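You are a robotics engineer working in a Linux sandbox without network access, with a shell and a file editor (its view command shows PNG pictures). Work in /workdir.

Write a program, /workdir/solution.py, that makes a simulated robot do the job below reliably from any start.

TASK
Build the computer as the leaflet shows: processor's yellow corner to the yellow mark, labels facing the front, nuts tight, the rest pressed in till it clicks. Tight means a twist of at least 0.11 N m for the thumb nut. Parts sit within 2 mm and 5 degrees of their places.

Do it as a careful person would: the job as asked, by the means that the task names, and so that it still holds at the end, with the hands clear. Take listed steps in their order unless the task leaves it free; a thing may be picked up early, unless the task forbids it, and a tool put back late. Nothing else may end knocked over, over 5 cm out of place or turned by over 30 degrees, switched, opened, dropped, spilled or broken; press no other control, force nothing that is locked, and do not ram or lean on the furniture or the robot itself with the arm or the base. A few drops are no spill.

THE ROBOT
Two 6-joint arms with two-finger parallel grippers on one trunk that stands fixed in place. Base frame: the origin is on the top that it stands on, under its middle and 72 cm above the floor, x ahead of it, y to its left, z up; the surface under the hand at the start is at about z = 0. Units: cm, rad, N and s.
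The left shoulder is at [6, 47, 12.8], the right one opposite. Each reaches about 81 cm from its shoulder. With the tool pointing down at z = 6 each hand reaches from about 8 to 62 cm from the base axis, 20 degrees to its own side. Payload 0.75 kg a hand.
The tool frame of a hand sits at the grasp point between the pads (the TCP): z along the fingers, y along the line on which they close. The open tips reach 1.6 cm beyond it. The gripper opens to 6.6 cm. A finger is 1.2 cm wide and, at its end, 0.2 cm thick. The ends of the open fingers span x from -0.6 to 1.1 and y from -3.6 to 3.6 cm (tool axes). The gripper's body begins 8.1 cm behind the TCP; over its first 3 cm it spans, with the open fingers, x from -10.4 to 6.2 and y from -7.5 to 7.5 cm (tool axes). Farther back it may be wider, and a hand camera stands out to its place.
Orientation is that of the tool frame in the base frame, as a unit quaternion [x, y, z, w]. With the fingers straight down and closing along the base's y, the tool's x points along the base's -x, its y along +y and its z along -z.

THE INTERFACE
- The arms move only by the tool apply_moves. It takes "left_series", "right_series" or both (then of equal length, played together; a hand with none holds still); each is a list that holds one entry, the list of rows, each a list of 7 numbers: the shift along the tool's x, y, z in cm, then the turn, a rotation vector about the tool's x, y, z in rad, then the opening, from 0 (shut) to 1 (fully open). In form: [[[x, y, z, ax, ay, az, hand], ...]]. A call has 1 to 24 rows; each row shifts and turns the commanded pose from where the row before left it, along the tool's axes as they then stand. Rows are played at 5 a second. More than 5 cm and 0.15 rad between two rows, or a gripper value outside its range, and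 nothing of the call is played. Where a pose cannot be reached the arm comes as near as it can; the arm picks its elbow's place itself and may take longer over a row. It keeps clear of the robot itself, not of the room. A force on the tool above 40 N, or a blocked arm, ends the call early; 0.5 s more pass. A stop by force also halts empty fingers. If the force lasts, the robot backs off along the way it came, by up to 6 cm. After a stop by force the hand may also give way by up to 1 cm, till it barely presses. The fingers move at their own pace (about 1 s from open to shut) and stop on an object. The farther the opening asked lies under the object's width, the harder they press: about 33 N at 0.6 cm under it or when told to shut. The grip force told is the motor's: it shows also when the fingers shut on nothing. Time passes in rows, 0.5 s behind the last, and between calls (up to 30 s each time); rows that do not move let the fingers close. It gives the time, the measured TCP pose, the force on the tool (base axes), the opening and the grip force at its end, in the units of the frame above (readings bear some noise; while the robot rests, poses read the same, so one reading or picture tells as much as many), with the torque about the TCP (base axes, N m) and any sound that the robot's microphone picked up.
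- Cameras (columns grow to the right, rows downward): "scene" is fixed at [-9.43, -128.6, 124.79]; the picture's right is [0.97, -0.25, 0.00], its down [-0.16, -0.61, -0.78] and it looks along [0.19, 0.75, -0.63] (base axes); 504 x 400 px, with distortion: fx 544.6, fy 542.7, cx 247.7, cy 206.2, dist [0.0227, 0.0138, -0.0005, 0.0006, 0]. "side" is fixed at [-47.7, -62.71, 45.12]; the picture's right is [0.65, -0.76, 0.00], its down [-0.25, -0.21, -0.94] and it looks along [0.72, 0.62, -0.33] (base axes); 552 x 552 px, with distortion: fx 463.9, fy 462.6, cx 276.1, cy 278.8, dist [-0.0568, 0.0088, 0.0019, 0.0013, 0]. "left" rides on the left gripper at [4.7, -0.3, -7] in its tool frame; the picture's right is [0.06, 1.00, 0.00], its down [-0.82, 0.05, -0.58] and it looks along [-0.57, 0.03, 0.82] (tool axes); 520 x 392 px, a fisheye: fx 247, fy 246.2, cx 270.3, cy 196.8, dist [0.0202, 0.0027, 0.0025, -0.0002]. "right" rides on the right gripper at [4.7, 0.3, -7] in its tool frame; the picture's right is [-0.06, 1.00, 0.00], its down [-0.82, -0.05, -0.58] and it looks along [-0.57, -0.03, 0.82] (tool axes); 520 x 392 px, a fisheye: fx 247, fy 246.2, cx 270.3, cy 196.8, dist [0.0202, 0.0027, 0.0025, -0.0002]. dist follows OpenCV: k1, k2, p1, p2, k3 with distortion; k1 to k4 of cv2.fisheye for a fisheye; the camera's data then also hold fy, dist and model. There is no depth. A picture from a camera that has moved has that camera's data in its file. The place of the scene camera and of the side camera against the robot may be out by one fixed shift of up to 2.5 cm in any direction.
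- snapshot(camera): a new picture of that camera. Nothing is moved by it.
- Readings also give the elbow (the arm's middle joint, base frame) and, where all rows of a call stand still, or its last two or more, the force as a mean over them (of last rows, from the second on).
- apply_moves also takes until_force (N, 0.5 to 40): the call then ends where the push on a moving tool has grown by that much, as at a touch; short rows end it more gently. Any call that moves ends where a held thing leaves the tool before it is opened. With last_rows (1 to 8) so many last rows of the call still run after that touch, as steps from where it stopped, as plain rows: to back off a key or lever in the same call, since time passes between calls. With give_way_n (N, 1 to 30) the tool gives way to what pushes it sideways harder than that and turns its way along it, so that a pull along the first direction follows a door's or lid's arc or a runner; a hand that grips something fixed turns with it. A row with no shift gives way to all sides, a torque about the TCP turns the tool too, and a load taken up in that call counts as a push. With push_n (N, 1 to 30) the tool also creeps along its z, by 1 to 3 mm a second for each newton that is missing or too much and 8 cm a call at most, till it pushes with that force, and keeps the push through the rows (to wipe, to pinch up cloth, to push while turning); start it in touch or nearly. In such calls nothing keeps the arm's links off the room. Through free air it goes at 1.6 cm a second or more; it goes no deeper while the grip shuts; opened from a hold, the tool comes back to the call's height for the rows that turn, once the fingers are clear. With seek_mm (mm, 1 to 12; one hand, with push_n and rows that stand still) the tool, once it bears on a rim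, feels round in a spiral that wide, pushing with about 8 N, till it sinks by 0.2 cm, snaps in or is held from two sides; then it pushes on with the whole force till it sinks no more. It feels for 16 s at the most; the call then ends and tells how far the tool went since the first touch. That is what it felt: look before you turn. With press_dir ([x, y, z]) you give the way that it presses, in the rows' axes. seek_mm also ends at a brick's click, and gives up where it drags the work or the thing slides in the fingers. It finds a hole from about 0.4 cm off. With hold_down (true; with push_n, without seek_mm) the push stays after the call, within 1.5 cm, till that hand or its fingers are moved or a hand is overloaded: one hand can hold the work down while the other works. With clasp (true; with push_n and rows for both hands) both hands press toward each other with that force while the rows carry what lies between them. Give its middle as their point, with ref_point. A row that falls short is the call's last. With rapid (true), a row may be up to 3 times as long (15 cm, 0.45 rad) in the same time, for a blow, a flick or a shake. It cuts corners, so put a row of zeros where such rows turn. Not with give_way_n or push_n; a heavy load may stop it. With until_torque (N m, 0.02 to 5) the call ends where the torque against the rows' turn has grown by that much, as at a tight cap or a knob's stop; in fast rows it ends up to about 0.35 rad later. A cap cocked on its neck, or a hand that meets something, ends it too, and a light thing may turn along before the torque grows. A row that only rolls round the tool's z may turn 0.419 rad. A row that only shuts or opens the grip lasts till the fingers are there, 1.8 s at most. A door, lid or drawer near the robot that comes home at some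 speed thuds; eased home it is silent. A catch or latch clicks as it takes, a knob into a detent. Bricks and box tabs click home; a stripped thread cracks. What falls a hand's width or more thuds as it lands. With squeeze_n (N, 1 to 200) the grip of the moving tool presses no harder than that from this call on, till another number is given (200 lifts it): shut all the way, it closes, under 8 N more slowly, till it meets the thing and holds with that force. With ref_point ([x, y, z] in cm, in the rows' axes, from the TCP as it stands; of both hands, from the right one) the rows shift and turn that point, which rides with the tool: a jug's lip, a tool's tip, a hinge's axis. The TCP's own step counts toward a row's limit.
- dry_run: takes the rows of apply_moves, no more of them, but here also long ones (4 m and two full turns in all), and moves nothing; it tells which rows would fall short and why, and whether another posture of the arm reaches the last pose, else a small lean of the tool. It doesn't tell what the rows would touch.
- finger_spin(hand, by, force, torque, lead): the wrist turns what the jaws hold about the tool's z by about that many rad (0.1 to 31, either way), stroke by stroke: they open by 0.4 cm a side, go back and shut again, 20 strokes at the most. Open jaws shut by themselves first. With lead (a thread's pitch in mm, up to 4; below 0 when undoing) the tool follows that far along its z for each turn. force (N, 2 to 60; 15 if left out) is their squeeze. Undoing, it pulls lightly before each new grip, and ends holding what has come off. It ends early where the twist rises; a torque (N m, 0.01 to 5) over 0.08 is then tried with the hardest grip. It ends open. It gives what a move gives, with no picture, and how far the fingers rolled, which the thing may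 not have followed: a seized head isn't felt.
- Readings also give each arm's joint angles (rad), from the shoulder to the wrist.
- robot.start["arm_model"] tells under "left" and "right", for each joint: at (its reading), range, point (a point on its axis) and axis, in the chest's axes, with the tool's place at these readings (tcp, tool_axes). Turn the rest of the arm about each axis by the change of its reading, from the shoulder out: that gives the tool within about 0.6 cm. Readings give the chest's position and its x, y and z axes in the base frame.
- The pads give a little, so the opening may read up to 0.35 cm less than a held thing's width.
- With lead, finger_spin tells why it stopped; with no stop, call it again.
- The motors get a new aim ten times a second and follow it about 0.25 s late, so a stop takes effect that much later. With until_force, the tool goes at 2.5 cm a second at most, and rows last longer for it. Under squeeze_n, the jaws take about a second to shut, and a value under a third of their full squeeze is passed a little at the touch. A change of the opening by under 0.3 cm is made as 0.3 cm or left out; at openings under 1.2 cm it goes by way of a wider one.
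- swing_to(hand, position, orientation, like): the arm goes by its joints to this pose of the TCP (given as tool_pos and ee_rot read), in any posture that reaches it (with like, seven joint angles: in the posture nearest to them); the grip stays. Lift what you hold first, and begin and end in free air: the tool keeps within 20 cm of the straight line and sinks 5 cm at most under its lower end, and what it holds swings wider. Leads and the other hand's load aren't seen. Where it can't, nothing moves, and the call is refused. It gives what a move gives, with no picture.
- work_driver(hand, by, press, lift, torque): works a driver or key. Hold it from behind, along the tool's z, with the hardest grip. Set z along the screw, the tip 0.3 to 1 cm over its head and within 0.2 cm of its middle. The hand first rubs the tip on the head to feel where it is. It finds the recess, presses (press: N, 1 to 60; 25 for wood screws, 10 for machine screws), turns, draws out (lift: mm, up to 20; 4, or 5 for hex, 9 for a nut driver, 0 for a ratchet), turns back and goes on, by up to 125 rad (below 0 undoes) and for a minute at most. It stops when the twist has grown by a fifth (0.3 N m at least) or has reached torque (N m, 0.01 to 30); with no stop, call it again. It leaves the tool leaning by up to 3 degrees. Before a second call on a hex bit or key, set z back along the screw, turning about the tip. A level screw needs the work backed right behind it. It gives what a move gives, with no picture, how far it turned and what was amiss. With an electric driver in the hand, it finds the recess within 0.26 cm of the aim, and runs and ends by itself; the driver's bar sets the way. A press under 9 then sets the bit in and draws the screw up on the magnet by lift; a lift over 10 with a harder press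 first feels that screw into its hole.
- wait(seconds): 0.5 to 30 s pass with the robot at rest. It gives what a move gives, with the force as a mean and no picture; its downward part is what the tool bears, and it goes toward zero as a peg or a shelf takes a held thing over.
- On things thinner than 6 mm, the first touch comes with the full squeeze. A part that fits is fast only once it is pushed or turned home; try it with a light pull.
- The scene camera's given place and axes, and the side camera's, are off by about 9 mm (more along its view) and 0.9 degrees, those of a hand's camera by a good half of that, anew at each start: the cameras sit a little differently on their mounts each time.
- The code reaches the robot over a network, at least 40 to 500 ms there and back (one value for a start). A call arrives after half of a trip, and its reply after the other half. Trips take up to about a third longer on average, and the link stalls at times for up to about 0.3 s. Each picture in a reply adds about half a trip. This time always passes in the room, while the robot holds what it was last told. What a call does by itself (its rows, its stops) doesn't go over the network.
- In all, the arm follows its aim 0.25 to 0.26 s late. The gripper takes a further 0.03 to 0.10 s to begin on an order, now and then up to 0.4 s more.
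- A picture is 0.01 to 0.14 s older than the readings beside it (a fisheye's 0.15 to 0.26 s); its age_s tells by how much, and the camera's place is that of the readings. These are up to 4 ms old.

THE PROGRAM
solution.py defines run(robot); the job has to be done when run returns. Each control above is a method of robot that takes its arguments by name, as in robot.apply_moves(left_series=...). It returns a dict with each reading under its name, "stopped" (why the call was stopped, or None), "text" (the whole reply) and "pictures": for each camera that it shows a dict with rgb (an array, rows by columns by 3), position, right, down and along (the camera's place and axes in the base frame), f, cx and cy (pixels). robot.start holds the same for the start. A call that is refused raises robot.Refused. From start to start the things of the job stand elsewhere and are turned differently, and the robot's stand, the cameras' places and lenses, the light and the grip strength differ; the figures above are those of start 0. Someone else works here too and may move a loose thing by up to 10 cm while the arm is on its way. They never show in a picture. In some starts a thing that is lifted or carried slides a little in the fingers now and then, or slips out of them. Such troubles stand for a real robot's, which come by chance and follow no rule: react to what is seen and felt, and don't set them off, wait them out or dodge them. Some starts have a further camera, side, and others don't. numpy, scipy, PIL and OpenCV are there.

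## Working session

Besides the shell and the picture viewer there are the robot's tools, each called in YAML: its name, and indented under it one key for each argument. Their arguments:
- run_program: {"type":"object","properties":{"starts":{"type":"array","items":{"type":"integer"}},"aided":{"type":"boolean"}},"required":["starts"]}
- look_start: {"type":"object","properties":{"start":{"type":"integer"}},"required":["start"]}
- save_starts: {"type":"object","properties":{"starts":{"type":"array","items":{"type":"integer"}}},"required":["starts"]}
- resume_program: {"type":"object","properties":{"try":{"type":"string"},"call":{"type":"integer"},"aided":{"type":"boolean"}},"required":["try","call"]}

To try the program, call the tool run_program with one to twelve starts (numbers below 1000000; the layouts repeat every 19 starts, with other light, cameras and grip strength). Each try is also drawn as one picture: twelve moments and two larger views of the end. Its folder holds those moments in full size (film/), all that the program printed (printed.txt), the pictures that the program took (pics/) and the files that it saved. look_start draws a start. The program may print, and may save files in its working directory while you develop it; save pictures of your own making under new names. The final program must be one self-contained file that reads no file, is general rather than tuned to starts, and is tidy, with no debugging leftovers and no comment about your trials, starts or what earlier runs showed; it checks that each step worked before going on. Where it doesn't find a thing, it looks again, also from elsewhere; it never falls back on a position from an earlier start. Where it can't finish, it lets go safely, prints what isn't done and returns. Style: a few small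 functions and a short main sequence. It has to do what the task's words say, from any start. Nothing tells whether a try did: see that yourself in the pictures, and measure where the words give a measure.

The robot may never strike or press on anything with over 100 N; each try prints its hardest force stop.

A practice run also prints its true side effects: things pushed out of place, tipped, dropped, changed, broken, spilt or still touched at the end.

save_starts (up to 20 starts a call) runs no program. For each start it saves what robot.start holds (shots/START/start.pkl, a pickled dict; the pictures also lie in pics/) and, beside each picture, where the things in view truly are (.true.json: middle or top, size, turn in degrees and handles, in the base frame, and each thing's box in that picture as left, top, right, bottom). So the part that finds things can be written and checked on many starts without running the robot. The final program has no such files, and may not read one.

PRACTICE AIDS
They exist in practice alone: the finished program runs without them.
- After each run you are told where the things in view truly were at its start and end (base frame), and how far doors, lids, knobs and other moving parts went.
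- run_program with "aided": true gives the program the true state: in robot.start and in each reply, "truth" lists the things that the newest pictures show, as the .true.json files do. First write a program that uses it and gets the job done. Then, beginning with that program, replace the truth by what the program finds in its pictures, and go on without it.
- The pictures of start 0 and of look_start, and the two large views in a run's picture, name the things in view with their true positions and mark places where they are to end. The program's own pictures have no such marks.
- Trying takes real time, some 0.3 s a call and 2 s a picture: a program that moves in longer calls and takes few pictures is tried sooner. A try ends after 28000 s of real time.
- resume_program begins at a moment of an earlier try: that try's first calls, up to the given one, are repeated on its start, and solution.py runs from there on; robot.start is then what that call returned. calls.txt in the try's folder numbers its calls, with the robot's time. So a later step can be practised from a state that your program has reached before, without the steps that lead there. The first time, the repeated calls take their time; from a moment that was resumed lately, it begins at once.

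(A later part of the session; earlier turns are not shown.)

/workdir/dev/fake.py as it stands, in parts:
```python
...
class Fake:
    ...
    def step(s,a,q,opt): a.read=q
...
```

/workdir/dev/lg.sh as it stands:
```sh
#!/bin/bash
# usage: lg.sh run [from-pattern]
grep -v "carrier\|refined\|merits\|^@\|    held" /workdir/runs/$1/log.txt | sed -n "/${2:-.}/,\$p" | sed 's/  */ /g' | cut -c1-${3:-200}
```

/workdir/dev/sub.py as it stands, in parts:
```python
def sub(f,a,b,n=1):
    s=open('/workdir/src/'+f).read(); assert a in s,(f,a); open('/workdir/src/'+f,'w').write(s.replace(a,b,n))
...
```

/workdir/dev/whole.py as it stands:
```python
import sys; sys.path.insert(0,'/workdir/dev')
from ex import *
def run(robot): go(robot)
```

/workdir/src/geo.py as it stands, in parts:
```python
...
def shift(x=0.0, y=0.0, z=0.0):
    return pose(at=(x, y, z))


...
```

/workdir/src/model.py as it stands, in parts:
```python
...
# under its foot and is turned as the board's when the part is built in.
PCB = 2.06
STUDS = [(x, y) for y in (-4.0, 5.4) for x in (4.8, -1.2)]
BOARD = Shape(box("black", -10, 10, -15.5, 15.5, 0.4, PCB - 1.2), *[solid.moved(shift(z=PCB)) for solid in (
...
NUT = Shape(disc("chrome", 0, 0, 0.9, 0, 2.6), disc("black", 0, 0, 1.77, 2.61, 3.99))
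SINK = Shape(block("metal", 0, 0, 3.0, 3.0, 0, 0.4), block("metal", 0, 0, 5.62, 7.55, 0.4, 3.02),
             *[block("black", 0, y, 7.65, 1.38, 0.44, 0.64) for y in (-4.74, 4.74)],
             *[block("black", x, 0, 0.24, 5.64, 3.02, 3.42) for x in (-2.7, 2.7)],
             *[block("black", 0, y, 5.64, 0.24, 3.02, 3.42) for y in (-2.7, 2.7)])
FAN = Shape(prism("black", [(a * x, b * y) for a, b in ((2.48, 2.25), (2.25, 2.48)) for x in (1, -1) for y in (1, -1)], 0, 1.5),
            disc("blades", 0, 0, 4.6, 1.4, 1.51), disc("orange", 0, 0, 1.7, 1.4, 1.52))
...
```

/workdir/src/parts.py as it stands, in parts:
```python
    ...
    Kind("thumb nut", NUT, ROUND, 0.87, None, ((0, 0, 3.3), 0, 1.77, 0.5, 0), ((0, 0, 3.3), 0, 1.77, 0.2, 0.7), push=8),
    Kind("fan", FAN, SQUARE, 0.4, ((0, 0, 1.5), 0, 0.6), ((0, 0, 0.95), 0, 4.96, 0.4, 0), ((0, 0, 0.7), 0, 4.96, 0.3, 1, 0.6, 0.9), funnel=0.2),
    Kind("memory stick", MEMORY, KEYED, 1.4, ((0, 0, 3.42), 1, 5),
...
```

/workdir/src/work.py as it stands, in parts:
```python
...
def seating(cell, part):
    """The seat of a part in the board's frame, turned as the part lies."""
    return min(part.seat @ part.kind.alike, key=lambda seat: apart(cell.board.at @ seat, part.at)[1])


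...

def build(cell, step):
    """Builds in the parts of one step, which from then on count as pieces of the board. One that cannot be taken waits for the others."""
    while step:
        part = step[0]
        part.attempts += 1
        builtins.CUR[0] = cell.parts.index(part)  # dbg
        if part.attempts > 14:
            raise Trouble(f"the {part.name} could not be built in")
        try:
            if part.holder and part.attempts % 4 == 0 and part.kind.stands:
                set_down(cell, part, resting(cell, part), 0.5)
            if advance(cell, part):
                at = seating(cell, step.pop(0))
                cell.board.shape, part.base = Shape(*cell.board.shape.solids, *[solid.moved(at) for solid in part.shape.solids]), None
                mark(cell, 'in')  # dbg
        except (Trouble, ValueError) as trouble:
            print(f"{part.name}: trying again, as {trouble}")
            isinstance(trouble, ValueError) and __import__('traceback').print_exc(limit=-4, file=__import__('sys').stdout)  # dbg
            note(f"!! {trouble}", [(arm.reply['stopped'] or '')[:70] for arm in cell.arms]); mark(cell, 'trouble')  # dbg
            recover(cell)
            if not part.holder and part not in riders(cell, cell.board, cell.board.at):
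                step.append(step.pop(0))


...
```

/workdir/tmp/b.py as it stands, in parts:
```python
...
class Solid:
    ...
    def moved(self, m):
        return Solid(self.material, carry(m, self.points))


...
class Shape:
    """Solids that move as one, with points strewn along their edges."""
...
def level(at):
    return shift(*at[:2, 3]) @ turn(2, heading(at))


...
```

```bash
cd /workdir/src; grep -n "def level" -A4 *.py; cat search.py space.py survey.py; cat ../dev/sub.py; cat head.txt
```

```text
survey.py:6:def level(at):
survey.py-7-    return shift(*at[:2, 3]) @ turn(2, heading(at))
survey.py-8-
survey.py-9-
survey.py-10-def furnish(cell, board):
from world import *


# ---------------------------------------------------------------- finding a shape by its colours

CUBE = pose(Rotation.create_group("O").as_matrix())
RANDOM = np.random.default_rng(1)


class Evidence:
    """How much better each material explains each pixel of a shot than the things already known do."""

    def __init__(self, shot, placed):
        self.shot, self.camera = shot, shot.camera()[0]
        tones = tone(cv2.resize(shot.rgb, None, fx=0.5, fy=0.5, interpolation=cv2.INTER_AREA))
        pixels = np.stack(np.mgrid[:tones.shape[0], :tones.shape[1]][::-1], -1) * 2 + 0.5
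        self.rays = shot.lens.rays(pixels).reshape(-1, 3) @ self.camera[:3, :3].T
        self.misfits = np.stack([misfit(tones, m) for m in INDEX.values()])
        self.misfits = np.minimum(self.misfits, self.misfits[0] + 0.5) * ~shot.glare[::2, ::2]
        self.distance, self.material = np.where(shot.lens.inside(pixels), np.inf, -1), np.zeros(pixels.shape[:2], int)
        self.add(placed)

    def add(self, placed):
        distance, material = (a.reshape(self.distance.shape) for a in trace(placed, self.camera[:3, 3], self.rays))
        self.material = np.where(distance < self.distance, material, self.material)
        self.distance = np.minimum(distance, self.distance)
        known = self.misfits.copy()
        known[[INDEX["unknown"], INDEX["backdrop"]]] = self.misfits.min(0)
        around = [np.roll(self.material, step, (0, 1)) for step in ((0, 0), (1, 1), (-1, 1), (1, -1), (-1, -1))]
        self.gains = np.clip(np.take_along_axis(known, np.array(around), 0).min(0) - self.misfits, -1.7, 3)

    def at(self, points):
        """Row and column of points (camera frame), and whether nothing known hides them."""
        column, row = np.moveaxis(self.shot.lens.project(points) / 2 + 0.25, -1, 0).astype(int)
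        row, column = row.clip(0, self.distance.shape[0] - 1), column.clip(0, self.distance.shape[1] - 1)
        return row, column, np.sqrt(np.einsum("...i,...i", points, points)) < self.distance[row, column] + 0.4


def support(evidence, shape, poses):
    """For each pose, the evidence summed over the surface in view, and that surface (cm2 at the views' ranges)."""
    points, normals, materials = shape.skin
    total = area = np.zeros(len(poses))
    for view, far in evidence:
        m = inv(view.camera) @ poses
        there = carry(m, points).astype(np.float32)
        row, column, seen = view.at(there)
        facing = (inv(m)[:, :3, 3] @ normals.T - (points * normals).sum(1)).clip(0) * seen * far ** 2 * np.einsum("...i,...i", there, there) ** -1.5
        total, area = total + (facing * view.gains[materials, row, column]).sum(1), area + facing.sum(1)
    return total, area


def jiggled(shape, poses, move, twist):
    """Random poses near the given ones; twist is a spread of angles, or one for each base axis."""
    size = np.exp(RANDOM.uniform(-1.5, 0.5, (2, len(poses), 1)))
    turns = Rotation.from_rotvec(RANDOM.normal(size=(len(poses), 3)) * twist * size[0]).as_matrix()
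    middles = carry(poses, shape.middle[None])[:, 0] + RANDOM.normal(size=(len(poses), 3)) * (1, 1, 0.5) * move * size[1]
    return pose(turns @ poses[:, :3, :3], middles) @ shift(*-shape.middle)


def rested(shape, poses, ground):
    """The poses lowered or raised till they rest on the ground: mostly on the table or a mat, else on anything."""
    points = carry(poses, shape.hull_points)
    floor = np.minimum(ground.height(points), np.where(RANDOM.random((len(poses), 1)) < 0.7, 0.6, 9))
    return pose(at=np.outer((floor - points[..., 2]).max(1), Z)) @ poses


def climb(evidence, shape, poses, move, twist, ground=None, rounds=9):
    """Improves the poses by random trials, dropping the weak ones; gives the best."""
    scores = support(evidence, shape, poses)[0]
    for done in np.linspace(0, 1, rounds):
        keep = np.argsort(-scores)[:int(20 - 17 * done)]
        trials = jiggled(shape, np.repeat(poses[keep], 120 // len(keep), 0), move * 0.25 ** done, np.multiply(twist, 0.25 ** done))
        trials = rested(shape, trials, ground) if ground else trials
        trials = np.concatenate([poses[keep, None], trials.reshape(len(keep), -1, 4, 4)], 1)
        scores = support(evidence, shape, trials.reshape(-1, 4, 4))[0].reshape(len(keep), -1)
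        poses, scores = trials[np.arange(len(keep)), scores.argmax(1)], scores.max(1)
    return poses[scores.argmax()]


def seeing(evidence, point, count=4):
    """The nearest views in which a point is in sight, with their ranges."""
    found = []
    for view in evidence:
        there = carry(inv(view.camera), point + np.r_[np.eye(3), -np.eye(3)[:2]])
        found.append((view, np.linalg.norm(there.mean(0)), view.at(there)[2].mean()))
    return [(view, far) for view, far, share in sorted(found, key=lambda f: f[1] / (f[2] + 1e-6))[:count] if share]


def seeds(evidence, shape, ground, count):
    """Places where the colours of a shape show and nothing known explains them."""
    step = float(np.clip(np.median(shape.high - shape.low) / 5, 0.3, 1.5))
    grid = np.stack(np.meshgrid(np.arange(-3, 70, step), np.arange(-58, 62, step), 0, indexing="ij"), -1)[:, :, 0]
    grid[..., 2] = ground.height(grid) + np.clip((shape.high - shape.low).min() / 2, 0.2, 1.5)
    materials, total, views = np.unique(shape.skin[2]), 0, 0.7
    share = np.bincount(shape.skin[2], np.linalg.norm(shape.skin[1], axis=1))[materials]
    for view in evidence:
        there = carry(inv(view.camera), grid.reshape(-1, 3)).reshape(grid.shape)
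        row, column, seen = view.at(there)
        seen = seen * (np.linalg.norm(there, axis=-1) < 60) * (grid[..., 2] < 8)
        gains = view.gains[materials[share > 0.15 * share.sum()]].max(0)
        total, views = total + seen * gains[row, column].clip(-1), views + seen
    inner, outer = (cv2.GaussianBlur(total / views, (0, 0), np.median(shape.high - shape.low) / step * wide) for wide in (0.28, 0.9))
    heat, found = (inner - 0.7 * outer) * np.where(ground.height(grid) < 0.7, 1, 0.5) * (inner > -0.3), []
    while len(found) < count and heat.max() > 0.05:
        found.append(grid[np.unravel_index(heat.argmax(), heat.shape)])
        heat[np.linalg.norm((grid - found[-1])[..., :2], axis=-1) < np.linalg.norm(shape.high - shape.low) * 0.5] = 0
    return found


def scattered(shape, point, ground, lies, count=500):
    """Random poses of a shape that rests about a point on one of the ways it may lie."""
    poses = pose(rot(2, RANDOM.uniform(0, 2 * np.pi, count))) @ lies[RANDOM.integers(len(lies), size=count)] @ shift(*-shape.middle)
    poses[:, :3, 3] += point + RANDOM.normal(size=(count, 3)) * np.linalg.norm(shape.high - shape.low) / 8
    return rested(shape, poses, ground)


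def match(evidence, shape, poses, move, twist, ground=None):
    """The best pose that climbing from the given ones finds, and its score for a view."""
    evidence = seeing(evidence, np.median(carry(poses, shape.middle[None])[:, 0], 0))
    best = climb(evidence, shape, poses, move, twist, ground)
    if ground:
        size = shape.high - shape.low
        alike = CUBE[np.abs(np.abs(CUBE[:, :3, :3]) @ size - size).max(1) < 0.35 * size.max()]
        flips = best @ shift(*shape.middle) @ alike @ shift(*-shape.middle)
        best = climb(evidence, shape, np.concatenate([flips, rested(shape, flips, ground)]), move / 2, np.add(twist, 0.1) / 2)
    return best, support(evidence, shape, best[None])[0][0] / (len(evidence) + 0.7)
from search import *


# ---------------------------------------------------------------- free space

class Ground:
    """The height of everything in the room, as it is and widened by several radii."""
    CELL, CORNER, SIZE, RADII = 0.15, np.array([-16.0, -76.0]), (660, 1010), (0, 0.15, 0.3, 0.6, 1.05, 1.8, 3.0)

    def __init__(self, placed):
        self.maps = [np.zeros(self.SIZE, np.float32)]
        for shape, at in placed:
            for solid in shape.solids:
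                self.paint(carry(at, solid.points), solid.planes @ inv(at))
        for grow in np.round(np.diff(self.RADII) / self.CELL).astype(int):
            self.maps.append(cv2.dilate(self.maps[-1], cv2.getStructuringElement(cv2.MORPH_ELLIPSE, (2 * grow + 1,) * 2)))
        self.maps = np.stack(self.maps, -1)

    def paint(self, points, planes):
        cells = np.round((points[:, :2] - self.CORNER) / self.CELL).astype(np.int32)
        low, high = cells.min(0).clip(0), np.minimum(cells.max(0) + 1, self.SIZE)
        if np.all(high > low) and points[:, 2].max() > 0:
            mask = cv2.fillConvexPoly(np.zeros(high - low, np.uint8), cv2.convexHull((cells - low)[:, ::-1].astype(np.int32)), 1)
            x, y = np.ogrid[low[0]:high[0], low[1]:high[1]]
            top = np.full(mask.shape, points[:, 2].max())
            for a, b, c, d in planes[planes[:, 2] > 0.4]:
                top = np.minimum(top, -(a * (x * self.CELL + self.CORNER[0]) + b * (y * self.CELL + self.CORNER[1]) + d) / c)
            self.maps[0][x, y] = np.maximum(self.maps[0][x, y], top * mask)

    def heights(self, points):
        cells = np.round((points[..., :2] - self.CORNER) / self.CELL).astype(int).clip(0, np.array(self.SIZE) - 1)
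        return self.maps[cells[..., 0], cells[..., 1]]

    def height(self, points):
        return self.heights(points)[..., 0]

    def room(self, points):
        """About how far points are from things, with height counting threefold; below 0 inside."""
        above = (points[..., 2:].astype(np.float32) - self.heights(points)) * 3
        side = np.hypot(np.float32((0,) + self.RADII[:-1]), above.clip(0)).min(-1).clip(None, self.RADII[-1])
        return np.where(above[..., 0] < 0, above[..., 0] / 3, side)


FINGER_POINTS = np.r_[Shape(FINGERS[1].solids[0]).frame_points(0.6), Shape(*FINGERS[1].solids[1:]).frame_points(2.4)]
HAND_POINTS = np.r_[FINGER_POINTS, FINGER_POINTS * (1, -1, 1), HAND.frame_points(3.2)]
HAND_SIDES = np.outer(np.r_[np.repeat((0.5, -0.5), len(FINGER_POINTS)), np.zeros(len(HAND_POINTS) - 2 * len(FINGER_POINTS))], Y)
HAND_PADS = np.clip(0.13 * (0.6 - HAND_POINTS[:, 2]), 0, 1.3)
TIP = np.array([0.34, 0, 1.6])


def hand_points(tools, width):
    return (HAND_POINTS + np.multiply.outer(width, HAND_SIDES)) @ np.swapaxes(tools[..., :3, :3], -1, -2) + tools[..., None, :3, 3]


def outside(placed, points):
    """How far points are outside all of some (shape, pose) pairs, at least."""
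    return np.min([shape.depth(carry(inv(at), points).astype(np.float32)).min(-1) for shape, at in placed], 0)
from cell import *


# ---------------------------------------------------------------- calibrating on the board and surveying the table

def level(at):
    return shift(*at[:2, 3]) @ turn(2, heading(at))


def furnish(cell, board):
    cell.desk.put(board, 1e-3)


def known(cell, but=()):
    return [body for body in cell.bodies if body.base is not None and body is not cell.haze and body not in but]


def sight_board(cell, shot):
    """Finds the board in a shot of an arm not yet calibrated; gives its pose as that camera has it, or None."""
    evidence = [(Evidence(shot, [(DESK, shift(34, 0, -5))] + staged(shot, [])), 30)]
    x, y, yaw = np.mgrid[20:46:1.5, -16:21:1.5, -0.3:0.31:0.1].reshape(3, -1)
    at = climb(evidence, BOARD, pose(rot(2, yaw), np.c_[x, y, 0 * x]), 1.0, 0.05)
    total, area = support(evidence, BOARD, at[None])
    return at if total > 2 * area > 300 else None


def align(cell, shot, at):
    """Corrects a shot's stance by the board, which it seems to see at the given pose."""
    stance = shot.stances[shot.side]
    tool, spread = stance.tool()[0], stance.error.spread
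    stance.error.value, stance.error.spread = to_twist(inv(tool) @ cell.board.at @ inv(at) @ tool), Guess(5, 0.2).spread
    found = hits(fit([shot], known(cell), [cell.board], [stance.error], (16, 11, 7, 4, 3), lambda body: 5))
    stance.error.spread = spread
    return found.mean() > 0.55 and len(found) > 150


def calibrate(cell, shots, marks, reaches=(4, 3)):
    """Fits both arms' offsets and the marks' poses to the shots."""
    guesses = [guess for arm in cell.arms for guess in (arm.offset, arm.footing, arm.mount_error)]
    measured = marks + [finger for arm in cell.arms for finger in cell.fingers[arm]]
    return fit(shots, known(cell), measured, guesses + [body.error for body in marks] + stance_errors(shots), reaches, lambda body: 6)


def board_shots(cell, arm, earlier):
    """Pictures of the board from poses that differ in every joint; the arm is calibrated as they come."""
    used, shots = [], []
    for attempt in range(14):
        centre = cell.board.at if used or cell.board.base is not None else shift(31, 2) @ shift(*RANDOM.normal(size=2) * 2 * attempt)
        choices = cell.viewpoints(arm, carry(centre, [(0, 3, 2)]), *((17, 28) if used else (30, 34)), None, lowest=35 if used else 55)
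        points = carry(centre, BOARD.skin[0][BOARD.skin[1][:, 2] > 0])
        share = np.array([cell.in_sight(arm, q, points, [])[0].mean() for q in choices])
        fresh = np.abs((choices[:, None] - (used or [arm.joints])) * (3, 2, 2, 1.5, 1.5, 0.8)).sum(-1).min(1)
        shot = cell.look_from(arm, cell.reachable(arm, choices, np.minimum(share, 0.7) * 12 + (fresh if used else -0.2 * fresh)))
        at = cell.board.at if len(used) > 1 else sight_board(cell, shot)
        if at is not None and cell.board.base is None:
            cell.board.put(level(at), 5, 5, 0.03, 0.001, 0.001, 0.2)
            furnish(cell, cell.board.at)
        if at is not None and align(cell, shot, at):
            used.append(arm.joints)
            shots.append(shot)
            calibrate(cell, earlier + shots, [cell.board], (4,))
            furnish(cell, cell.board.at)
        elif not earlier + shots:
            cell.board.base = None
        if len(shots) == 5:
            return shots
    raise Trouble("the board was not found")


def table_shots(cell, arm, region, count, near=24, far=32):
    """Pictures that between them show the points of a region, from more than one side if they can."""
    placed = cell.lying([cell.haze]) + cell.figure(cell.other(arm))
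    choices = cell.viewpoints(arm, region, near, far, None, 110, 50)
    worth = []
    for q in choices:
        seen, sight = cell.in_sight(arm, q, region, placed)
        worth.append(seen * np.clip((50 - np.linalg.norm(sight, axis=1)) / 15, 0, 1) * (unit(sight)[:, 2] < -0.5))
    worth, have, shots = np.array(worth), np.zeros(len(region)), []
    for _ in range(count):
        merits = (0.4 ** have - 0.4 ** (have + worth)).sum(1)
        shots.append(cell.look_from(arm, cell.reachable(arm, choices, merits * (1 - 0.04 * np.abs(choices - arm.joints).max(1)))))
        have += worth[np.abs(choices - arm.joints).sum(1).argmin()]
    return shots


def half_table(arm):
    region = np.stack(np.meshgrid(np.arange(3, 66, 4.0), np.arange(-2, 57, 4.0) * np.sign(arm.root[1]), 1.5), -1).reshape(-1, 3)
    return region[np.linalg.norm((region - arm.root)[:, :2], axis=1) > 12]
def sub(f,a,b,n=1):
    s=open('/workdir/src/'+f).read(); assert a in s,(f,a); open('/workdir/src/'+f,'w').write(s.replace(a,b,n))
def cut(f,a,b,new):
    s=open('/workdir/src/'+f).read(); i=s.index(a); j=s.index(b,i) if b else len(s); open('/workdir/src/'+f,'w').write(s[:i]+new+s[j:])
"""Builds the computer that the leaflet shows, with two arms and their hand cameras.

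The arms are calibrated on the mainboard, and all things are found by matching their shapes to the pictures.
Each part is then taken, passed on or set upright where its grasp requires that, lined up over its socket
while the other hand's camera watches, and pressed or screwed home. A step that fails is tried anew.
"""
import contextlib
import functools
import itertools
import re

import cv2
import numpy as np
from scipy.spatial import ConvexHull
from scipy.spatial.transform import Rotation
```

```bash
cd /workdir/dev; cat > e.py <<'EOF'
from sub import *
sub('work.py','''def build(cell, step):
    """Builds in the parts of one step, which from then on count as pieces of the board. One that cannot be taken waits for the others."""''','''def merge(cell, part):
    """Counts a part as a piece of the board. The heat sink has some play on its studs, and the fan's seat goes with it."""
    at = seating(cell, part)
    if part.shape is SINK:
        at = at @ level(inv(cell.board.at @ at) @ part.at)
        next(fan for fan in cell.parts if fan.shape is FAN).seat = at @ shift(z=SINK_TOP)
    cell.board.shape, part.base = Shape(*cell.board.shape.solids, *[solid.moved(at) for solid in part.shape.solids]), None


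def build(cell, step):
    """Builds in the parts of one step. One that cannot be taken waits for the others."""''')
sub('work.py','''                at = seating(cell, step.pop(0))
                cell.board.shape, part.base = Shape(*cell.board.shape.solids, *[solid.moved(at) for solid in part.shape.solids]), None
''','''                merge(cell, step.pop(0))
''')
sub('model.py','PCB = 2.06\n','PCB, SINK_TOP = 2.06, 3.02\n')
sub('model.py','5.62, 7.55, 0.4, 3.02)','5.62, 7.55, 0.4, SINK_TOP)')
sub('model.py','0.24, 5.64, 3.02, 3.42)','0.24, 5.64, SINK_TOP, 3.42)')
sub('model.py','5.64, 0.24, 3.02, 3.42)','5.64, 0.24, SINK_TOP, 3.42)')
sub('parts.py','1, 0.6, 0.9), funnel=0.2),','1, 0.6, 0.9)),')
EOF
python e.py; grep -n '"fan"' ../src/parts.py; cat t39.py; python t39.py 46 2>&1 | tail -30 | cut -c1-200; cp whole.py ../solution.py
```

```text
47:    Kind("fan", FAN, SQUARE, 0.4, ((0, 0, 1.5), 0, 0.6), ((0, 0, 0.95), 0, 4.96, 0.4, 0), ((0, 0, 0.7), 0, 4.96, 0.3, 1, 0.6, 0.9)),
88:            [Part("fan", (1.8, 0.7, PCB + 3.74))],
import pickle,glob,sys,os,collections,numpy as np
cnt=collections.Counter()
for f in sorted(glob.glob('/workdir/runs/0*/data.pkl')):
    run=f.split('/')[-2]
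    if int(run[:3])<int(sys.argv[1]): continue
    try: D=pickle.load(open(f,'rb'))
    except Exception as e: continue
    marks=[]
    lp=f.replace('data.pkl','log.txt')
    if os.path.exists(lp): marks=[(int(l.split()[1]),l.split()[0]) for l in open(lp) if l.startswith('@') and len(l.split())==2]
    ev=[]
    for i,(n,k,r) in enumerate(D['log'],1):
        for l in r['text'].splitlines():
            if l.startswith('heard'):
                cnt[l]+=1
                if 'pop' in l:
                    prev=[m for m in marks if m[0]<i][-1:]
                    s='left' if 'left_series' in k else 'right'
                    ev.append((i,l,prev,[np.round(D['log'][j][2].get(s+'_contact_force',0)).tolist() for j in (i-2,i-1)],r.get(s+'_grip_width')))
    for e in ev: print(run,*e)
print(cnt)
053_start37 1254 heard: pop [(1242, '@over8')] [[2.0, 4.0, 27.0], [-1.0, -1.0, -2.0]] 4.88
055_start65 1435 heard: pop [(1427, '@over11')] [[-7.0, 6.0, -5.0], [2.0, -1.0, -0.0]] 1.73
055_start70 1237 heard: pop [(1230, '@over12')] [[2.0, -2.0, 12.0], [-4.0, 4.0, -5.0]] 1.52
059_start77 1085 heard: pop [(1077, '@over8')] [[-8.0, -14.0, 18.0], [-7.0, -13.0, -1.0]] 4.88
Counter({'heard: snap': 161, 'heard: thud': 5, 'heard: pop': 4})
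```

run_program:
  starts: [81,83,84,85]

```text
start 81: the program ran to its end; ended at 2392 s after 1420 calls; force stops 0; side effects: none; picture: runs/060_start81/film.png
truly, at the start (base frame, cm): processor middle [27.3, -19.5, 1.5], turned -10.0 degrees; heat sink middle [54.2, -30.0, 1.7], turned 116.0 degrees; thumb nut middle [33.9, -16.3, 1.5], turned -114.0 degrees; thumb nut middle [33.3, -21.0, 2.6], turned -90.0 degrees; thumb nut middle [33.3, -24.5, 2.6], turned -90.0 degrees; thumb nut middle [33.3, -28.0, 2.6], turned -90.0 degrees; cooling fan middle [6.8, -22.0, 0.8], turned -74.0 degrees; memory stick middle [36.5, 33.9, 2.3], turned -5.0 degrees; memory stick middle [36.2, 29.4, 2.3], turned -5.0 degrees; graphics card middle [37.3, 44.0, 4.1], turned -95.0 degrees; network card middle [48.5, 41.7, 0.8], turned 44.0 degrees; disk drive middle [37.3, -32.0, 5.6], turned -90.0 degrees; disk drive middle [41.9, -32.0, 5.6], turned -90.0 degrees; coin cell middle [27.2, -24.3, 1.5], turned -90.0 degrees; beeper middle [17.1, 3.7, 0.6], turned -113.0 degrees; mainboard frame middle [33.8, 4.0, 2.5], turned -90.0 degrees
truly, at the end (base frame, cm): processor middle [35.4, 4.7, 2.5], turned -90.0 degrees; heat sink middle [35.5, 4.7, 4.4], turned 91.0 degrees; thumb nut middle [38.4, 9.4, 5.3], turned 89.0 degrees; thumb nut middle [32.5, 0.0, 5.3], turned 70.0 degrees; thumb nut middle [32.4, 9.4, 5.3], turned 78.0 degrees; thumb nut middle [38.5, 0.0, 5.3], turned -12.0 degrees; cooling fan middle [35.5, 4.7, 6.5], turned 91.0 degrees; memory stick middle [25.8, 5.1, 3.9], turned -90.0 degrees; memory stick middle [28.0, 5.1, 3.9], turned -90.0 degrees; graphics card middle [35.6, 14.5, 5.9], turned -90.0 degrees; network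 card middle [39.4, 18.4, 5.5], turned -90.0 degrees; disk drive middle [29.7, -7.0, 6.6], turned -90.0 degrees; disk drive middle [37.7, -7.0, 6.6], turned -90.0 degrees; coin cell middle [27.0, 16.7, 2.4], turned -15.0 degrees; beeper middle [25.6, 13.7, 2.6], turned 37.0 degrees; card holder middle [36.8, 36.5, 1.3], turned -95.0 degrees
unseen []
real 1057

start 83: the program ran to its end; ended at 2599 s after 1435 calls; force stops 0; side effects: none; picture: runs/060_start83/film.png
truly, at the start (base frame, cm): processor middle [28.1, -18.5, 1.5], turned -10.0 degrees; heat sink middle [48.9, -36.8, 1.8], turned -82.0 degrees; thumb nut middle [34.1, -16.4, 2.6], turned -90.0 degrees; thumb nut middle [34.1, -19.9, 2.6], turned -90.0 degrees; thumb nut middle [34.1, -23.4, 2.6], turned -90.0 degrees; thumb nut middle [34.2, -26.9, 2.6], turned -90.0 degrees; cooling fan middle [27.4, -32.3, 1.4], turned -166.0 degrees; memory stick middle [33.0, 29.6, 2.3], turned 3.0 degrees; memory stick middle [33.3, 25.1, 2.3], turned 3.0 degrees; graphics card middle [32.6, 39.7, 4.1], turned -87.0 degrees; network card middle [21.9, 51.5, 0.4], turned 71.0 degrees; disk drive middle [38.2, -30.9, 5.6], turned -90.0 degrees; disk drive middle [42.8, -30.8, 5.6], turned -90.0 degrees; coin cell middle [28.0, -23.3, 1.5], turned -90.0 degrees; beeper middle [32.9, -40.9, 0.6], turned 145.0 degrees; mainboard frame middle [33.8, 4.0, 2.5], turned -90.0 degrees
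truly, at the end (base frame, cm): processor middle [35.3, 4.4, 2.5], turned -91.0 degrees; heat sink middle [35.4, 4.5, 4.4], turned -90.0 degrees; thumb nut middle [38.4, 9.1, 5.3], turned -46.0 degrees; thumb nut middle [32.3, -0.3, 5.3], turned -91.0 degrees; thumb nut middle [32.4, 9.1, 5.3], turned -117.0 degrees; thumb nut middle [38.3, -0.3, 5.3], turned -86.0 degrees; cooling fan middle [35.4, 4.5, 6.5], turned 0.0 degrees; memory stick middle [25.7, 4.9, 3.9], turned -90.0 degrees; memory stick middle [27.9, 4.8, 3.9], turned -91.0 degrees; graphics card middle [35.6, 14.1, 5.9], turned -90.0 degrees; network card middle [39.4, 18.0, 5.5], turned -90.0 degrees; disk drive middle [29.4, -7.3, 6.6], turned -90.0 degrees; disk drive middle [37.4, -7.3, 6.6], turned -91.0 degrees; coin cell middle [27.0, 16.4, 2.4], turned -90.0 degrees; beeper middle [25.6, 13.5, 2.6], turned 100.0 degrees; card holder middle [32.9, 32.3, 1.3], turned -87.0 degrees
unseen []
real 1097

start 84: the program ran to its end; ended at 2774 s after 1605 calls; force stops 0; side effects: none; picture: runs/060_start84/film.png
truly, at the start (base frame, cm): processor middle [25.8, -21.4, 1.5], turned -6.0 degrees; heat sink middle [60.6, -23.6, 1.7], turned 21.0 degrees; thumb nut middle [31.6, -19.0, 2.6], turned -86.0 degrees; thumb nut middle [31.9, -22.5, 2.6], turned -86.0 degrees; thumb nut middle [32.1, -26.0, 2.6], turned -86.0 degrees; thumb nut middle [33.7, -39.0, 1.0], turned -109.0 degrees; cooling fan middle [12.0, -20.3, 0.8], turned -61.0 degrees; memory stick middle [33.5, 31.1, 2.3], turned -1.0 degrees; memory stick middle [33.5, 26.6, 2.3], turned -1.0 degrees; graphics card middle [33.6, 41.2, 4.1], turned -91.0 degrees; network card middle [25.7, 48.4,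 0.4], turned -4.0 degrees; disk drive middle [36.6, -33.2, 5.6], turned -86.0 degrees; disk drive middle [41.2, -32.9, 5.6], turned -86.0 degrees; coin cell middle [26.0, -26.2, 1.5], turned -86.0 degrees; beeper middle [29.7, -34.7, 1.2], turned -166.0 degrees; mainboard frame middle [33.8, 4.0, 2.5], turned -90.0 degrees
truly, at the end (base frame, cm): processor middle [35.5, 4.9, 2.5], turned -90.0 degrees; heat sink middle [35.3, 5.0, 4.4], turned 90.0 degrees; thumb nut middle [38.4, 9.6, 5.3], turned -40.0 degrees; thumb nut middle [32.4, 0.2, 5.3], turned -133.0 degrees; thumb nut middle [32.4, 9.6, 5.3], turned 39.0 degrees; thumb nut middle [38.4, 0.2, 5.3], turned 0.0 degrees; cooling fan middle [35.3, 5.0, 6.5], turned -179.0 degrees; memory stick middle [25.8, 5.3, 3.9], turned -90.0 degrees; memory stick middle [28.4, 5.3, 3.9], turned -90.0 degrees; graphics card middle [35.6, 14.6, 5.9], turned -90.0 degrees; network card middle [39.3, 18.5, 5.5], turned -90.0 degrees; disk drive middle [29.6, -6.8, 6.6], turned -90.0 degrees; disk drive middle [37.6, -6.8, 6.6], turned -90.0 degrees; coin cell middle [27.0, 16.9, 2.4], turned -138.0 degrees; card holder middle [33.4, 34.1, 1.3], turned -91.0 degrees; parts holder middle [33.7, -27.4, 1.3], turned -86.0 degrees
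unseen []
thumb nut: trying again, as the thumb nut did not go in
real 1177

start 85: the program ran to its end; ended at 2737 s after 1456 calls; force stops 0; side effects: none; picture: runs/060_start85/film.png
truly, at the start (base frame, cm): processor middle [27.2, -24.0, 1.5], turned -9.0 degrees; heat sink middle [11.2, -28.2, 1.7], turned -90.0 degrees; thumb nut middle [33.1, -21.8, 2.6], turned -89.0 degrees; thumb nut middle [33.2, -25.3, 2.6], turned -89.0 degrees; thumb nut middle [33.3, -28.8, 2.6], turned -89.0 degrees; thumb nut middle [33.4, -32.3, 2.6], turned -89.0 degrees; cooling fan middle [46.6, -39.1, 1.2], turned -88.0 degrees; memory stick middle [33.5, 35.2, 2.3], turned 33.0 degrees; memory stick middle [36.0, 31.4, 2.3], turned 33.0 degrees; graphics card middle [28.0, 43.7, 4.1], turned -57.0 degrees; network card middle [47.1, 5.5, 0.4], turned 88.0 degrees; disk drive middle [37.5, -36.2, 5.6], turned -89.0 degrees; disk drive middle [42.1, -36.1, 5.6], turned -89.0 degrees; coin cell middle [27.2, -28.8, 1.5], turned -89.0 degrees; beeper middle [15.1, 0.1, 0.6], turned -128.0 degrees; mainboard frame middle [33.8, 4.0, 2.5], turned -90.0 degrees
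truly, at the end (base frame, cm): processor middle [35.5, 4.8, 2.5], turned -90.0 degrees; heat sink middle [35.4, 4.7, 4.4], turned 90.0 degrees; thumb nut middle [38.4, 9.4, 5.3], turned 106.0 degrees; thumb nut middle [32.4, 0.1, 5.3], turned 14.0 degrees; thumb nut middle [32.4, 9.5, 5.3], turned 48.0 degrees; thumb nut middle [38.4, 0.0, 5.3], turned -54.0 degrees; cooling fan middle [35.4, 4.7, 6.5], turned 180.0 degrees; memory stick middle [25.8, 5.2, 3.9], turned -90.0 degrees; memory stick middle [28.0, 5.2, 3.9], turned -90.0 degrees; graphics card middle [35.7, 14.5, 5.9], turned -90.0 degrees; network card middle [47.1, 5.5, 0.4], turned 88.0 degrees; disk drive middle [29.6, -6.9, 6.6], turned -90.0 degrees; disk drive middle [37.6, -7.0, 6.6], turned -90.0 degrees; coin cell middle [27.1, 16.8, 2.4], turned 161.0 degrees; beeper middle [25.7, 13.8, 2.6], turned 97.0 degrees; card holder middle [31.7, 37.6, 1.3], turned -57.0 degrees
unseen []
coin cell: trying again, as no way to hold the coin cell
thumb nut: trying again, as the thumb nut did not go in
thumb nut: trying again, as the thumb nut did not go in
network card: trying again, as no way to hold the network card
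network card: trying again, as no way to hold the network card
network card: trying again, as no way to hold the network card
network card: trying again, as no way to hold the network card
network card: trying again, as no way to hold the network card
FAILED 11 trouble11e
real 1165
```

```bash
cd /workdir; dev/lg.sh 060_start84 "@in8" 330 | head -70
```

```text
(no output)
```

View /workdir/runs/060_start85/film.png

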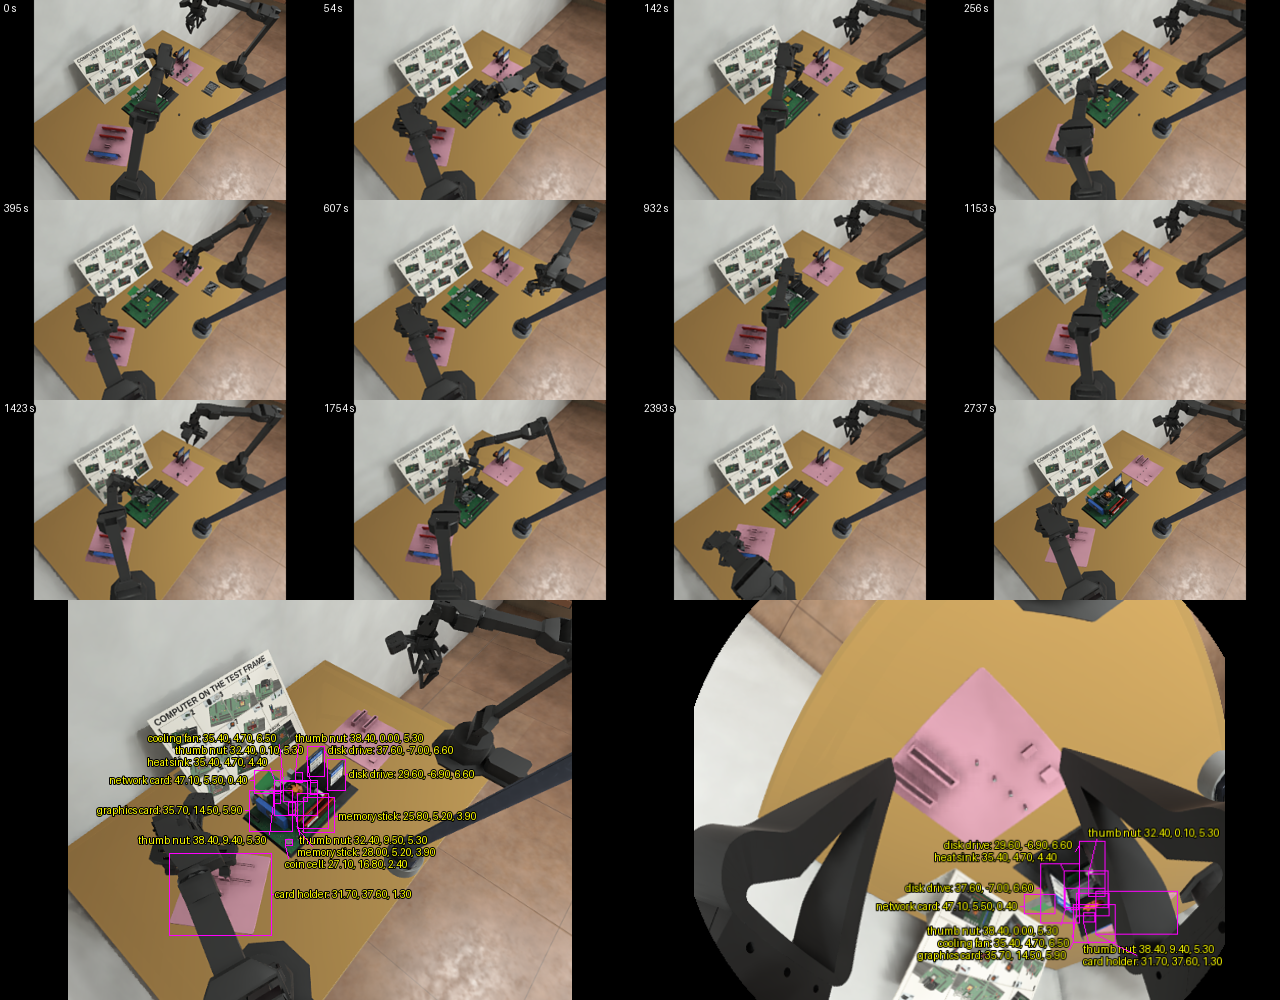

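```bash
cd /workdir; cat dev/lg.sh; ls runs/060_start84 | head -50 | tr '\n' ' '; sed -n '/@in8/,/@in10/p' runs/060_start84/log.txt | cut -c1-400
```

```text
#!/bin/bash
# usage: lg.sh run [from-pattern]
grep -v "carrier\|refined\|merits\|^@\|    held" /workdir/runs/$1/log.txt | sed -n "/${2:-.}/,\$p" | sed 's/  */ /g' | cut -c1-${3:-200}
calls.txt ck.txt data.pkl film film.png in0.ck in1.ck in10.ck in11.ck in12.ck in13.ck in14.ck in2.ck in3.ck in4.ck in5.ck in6.ck in7.ck in8.ck in9.ck let0.ck let1.ck let10.ck let11.ck let12.ck let13.ck let14.ck let2.ck let3.ck let4.ck let5.ck let6.ck let7.ck let8.ck let9.ck log.txt over0.ck over1.ck over10.ck over11.ck over12.ck over13.ck over14.ck over2.ck over3.ck over4.ck over5.ck over5b.ck over6.ck over7.ck @in8 1167
    merits [405, 400]
    refined ['153/164', '103/155']
memory stick l 0.0 tilt 0 
    refined ['116/168', '146/177', '144/167']
    straddle 2.26 [ 0.01  0.07 -0.15]    carrier rack 32 0.84
    held 122 159 [ 0.03 -0.    2.17] [-0.72 -0.68 -0.  ]
    carrier board 464 0.62
  lined 2 [ 0.01  0.04 -0.05] [-0.7 -0.1 -0.1]
@over9 1212
    entered [ 0.06 -0.09  1.35]  0N [ 0.05 -0.09  1.36]    4N [ 0.02 -0.04  1.18]    4N [ 0.   -0.04  1.13]    8N [0.01 0.03 0.86]    8N [0.07 0.16 0.71]    8N [0.09 0.1  0.55]    8N [0.08 0.08 0.48]    12N [0.08 0.08 0.47]    16N [0.08 0.06 0.43]    20N [0.1  0.02 0.35]    24N [0.06 0.02 0.25]    24N [0.07 0.03 0.24]    28N [0.07 0.02 0.23]    32N [0.07 0.01 0.18]  
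    held 124 220 [ 0.02 -0.08  2.17] [-1.59 -0.33 -0.14]
    after [ 0.1   0.08  0.22 -0.02 -0.27  0.28]
@let9 1233
    refined ['86/164', '112/195']
  seen [0.22 0.44 2.05]
    carrier board 305 0.52
  0N [0.12 0.31 0.45]    4N [0.14 0.28 0.44]    8N [0.32 0.26 0.42]    12N [0.69 0.27 0.36]    16N [0.57 0.27 0.02] CLICK 
@in9 1256
    merits [324, 317]
    refined ['109/146', '113/130']
memory stick l 0.4 tilt 0 
    refined ['105/146', '115/130', '90/91']
    straddle 2.2 [-0.06 -0.02 -0.15]    carrier rack 29 0.83
    held 131 160 [0.02 0.05 2.15] [-0.61 -0.69 -0.02]
    carrier board 479 0.5
  lined 2 [0.04 0.05 0.02] [-0.5  0.1 -0.1]
@over10 1300
    entered [0.07 0.01 1.12]  0N [ 0.13 -0.05  1.12]    4N [0.08 0.02 0.77]    4N [0.05 0.12 0.55]    4N [0.06 0.11 0.56]    8N [0.03 0.11 0.47]    12N [0.02 0.11 0.45]    16N [0.02 0.1  0.43]    20N [0.02 0.09 0.39]    24N [-0.02 -0.06 -0.03] CLICK 
@let10 1313
@in10 1313
```

```bash
cd /workdir; sed -n '/@in10/,$p' runs/060_start85/log.txt | cut -c1-200 | head -30;  sed -n '1,/@in1 /p' runs/060_start85/log.txt | cut -c1-200 | head -30; cat dev/t25.py dev/t40.py
```

```text
@in10 1237
    merits [955, 804]
    refined ['176/201', '183/206']
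!! no way to hold the network card ['', '']
@trouble11 1246
    merits [993, 975]
    refined ['189/236', '248/265']
graphics card l 0.3 tilt 10 
    refined ['193/237', '247/265', '224/232']
    straddle 3.96 [-0.01 -0.02 -0.08]    carrier rack 56 0.98
    held 243 268 [0.53 0.71 4.08] [-0.03 -0.36  0.3 ]
    carrier board 380 0.55
  lined 2 [-0.   -0.01 -0.05] [ 0.1 -0.1  0.2]
@over12 1293
    entered [-0.04  0.05  0.42]  0N [ 0.04 -0.05  0.29]    0N [ 0.03 -0.03  0.13]    0N [ 0.02 -0.02  0.11]    4N [ 0.02 -0.03  0.11]    8N [ 0.02 -0.03  0.1 ]    12N [-0.01  0.01 -0.01] CLICK 
@let12 1303
@in12 1303
    merits [1209, 1038]
    refined ['198/201', '198/205']
!! no way to hold the network card ['', '']
@trouble11b 1313
    merits [1027, 877]
    refined ['201/209', '163/167']
!! no way to hold the network card ['', '']
@trouble11c 1320
    merits [1257, 1053]
    refined ['195/202', '209/215']
!! no way to hold the network card ['', '']
@trouble11d 1326
    merits [1140, 963]
    merits [36, 44, 47]
    refined ['35/36', '40/41']
    dot [0.81 0.3 ] [0. 0. 1.]
beeper l 0.4 tilt 0 
    refined ['35/36', '32/33', '41/42']
    straddle 0.55 [ 0.04 -0.07 -0.02]    held 25 32 [0.   0.05 0.47] [ 0.48 -0.07 -0.  ]
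    carrier board 695 0.82
    held 17 32 [0.   0.03 0.45] [ 1.   -0.08 -0.  ]
    held 15 30 [0.   0.03 0.45] [ 0.97 -0.05 -0.01]
  lined 2 [ 0.04  0.03 -0.01] [ 0.2 -0.1 -0. ]
@over0 134
    entered [0.03 0.11 0.05]  0N [0.04 0.06 0.02]    4N [0.01 0.03 0.02]    8N [0.   0.02 0.01]    12N [ 0.01  0.02 -0.01] CLICK 
@let0 142
@in0 142
    merits [-2, 14, 8]
    refined ['27/30', '20/26']
!! no way to hold the coin cell ['', '']
@trouble1 152
    merits [-16, 50, 66]
    refined ['41/44', '25/40']
coin cell r 3.1 tilt 0 relay
    refined ['41/45', '26/40', '41/53']
    straddle 0.67 [-0.04 -0.01 -0.06]    held 34 52 [ 0.    0.09 -0.12] [-0.88 -0.04 -0.01]
    refined ['39/42', '42/48']
coin cell l 11.2 tilt 0 
    refined ['38/40', '43/49', '50/53']
    straddle -0.07 [-0.01  0.06  0.15]  0N [0.02 0.05 0.35]    4N [ 0.01 -0.03  0.34]  
    held 45 51 [ 0.   -0.01  0.07] [-1.17 -0.04 -0.02]
    carrier board 593 0.72
  lined 1 [-0.    0.02  0.02] [-0.5  0.2  0.1]
from t15 import *
def rest(run,n):
    cell,more=ck.restore(f'/workdir/runs/{run}/{n}.ck',None);cell.stand.shape=STAND
    for p in cell.parts: p.kind=KINDS[p.name];p.__dict__.setdefault('setbacks',0)
    return cell,more
if __name__=='__main__':
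  for n in ('trouble11','in14'):
    cell,more=rest('052_start32',n);part=cell.parts[11]
    print(n,part.at.round(2))
    for arm in cell.arms:
        o=Options(cell,arm,part,part.at,4,0);f=np.flatnonzero(np.isfinite(o.cost));print(arm.side,[(i,part.kind.grasps[1][i],o.cost[i].round(1)) for i in f])
        o=Options(cell,arm,part,cell.board.at@part.seat,2.8,.3);print(' place',arm.side,np.sort(o.cost)[:5])
    if n=='trouble11':
        S=more['last'][0];tile([view(s,carry(part.at,part.shape.middle),8,[part,cell.rack,cell.parts[12]],n=480) for s in S],2)
  cell,more=rest('052_start31','end7');print([(a.side,a.read,a.aim,a.bias) for a in cell.arms]);print(cell.parts[7].at,cell.parts[7].holder)
from t25 import *
cell,_=rest('055_start63','survey')
def legs(p,at):
    out=[]
    for i in range(4):
        p.put(at,.3,.05)
        try: plan,final=next_leg(cell,p)
        except Trouble as e: return out+['X']
        out.append(''.join(a.side[0] for a,i in plan.chain)+f"{plan.cost:.0f}"+('!' if final else f"/{plan.goal[2,2]:.1f}"))
        if final: return out
        at=plan.goal
        if at[2,2]>0.25: at=shift(*at[:2,3])@turn(2,heading(at,1))
        elif at[2,2]>-.9: at=shift(*at[:2,3],.7)@turn(2,heading(at,1)-90)@turn(1,90)
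    return out
rng=np.random.default_rng(0)
for k,lie,name in ((2,DOWN,'down'),(8,DOWN,'down')):
    p=cell.parts[k];old=p.at;res=[];t=time.time()
    while len(res)<8:
        at=shift(rng.uniform(12,45),rng.uniform(-35,35))@turn(2,rng.uniform(0,360))@lie@shift(*-p.shape.middle)
        pts=carry(at,p.shape.hull_points);h=cell.ground([p]).height(pts)
        if h.max()>0.65 or h.max()-h.min()>.1: continue
        at=shift(z=h.max()-pts[:,2].min())@at
        res.append(f"({at[0,3]:.0f},{at[1,3]:.0f}) "+' '.join(legs(p,at)))
    p.put(old,.3,.05);print(p.name,name,' | '.join(res),round(time.time()-t),flush=True)
```

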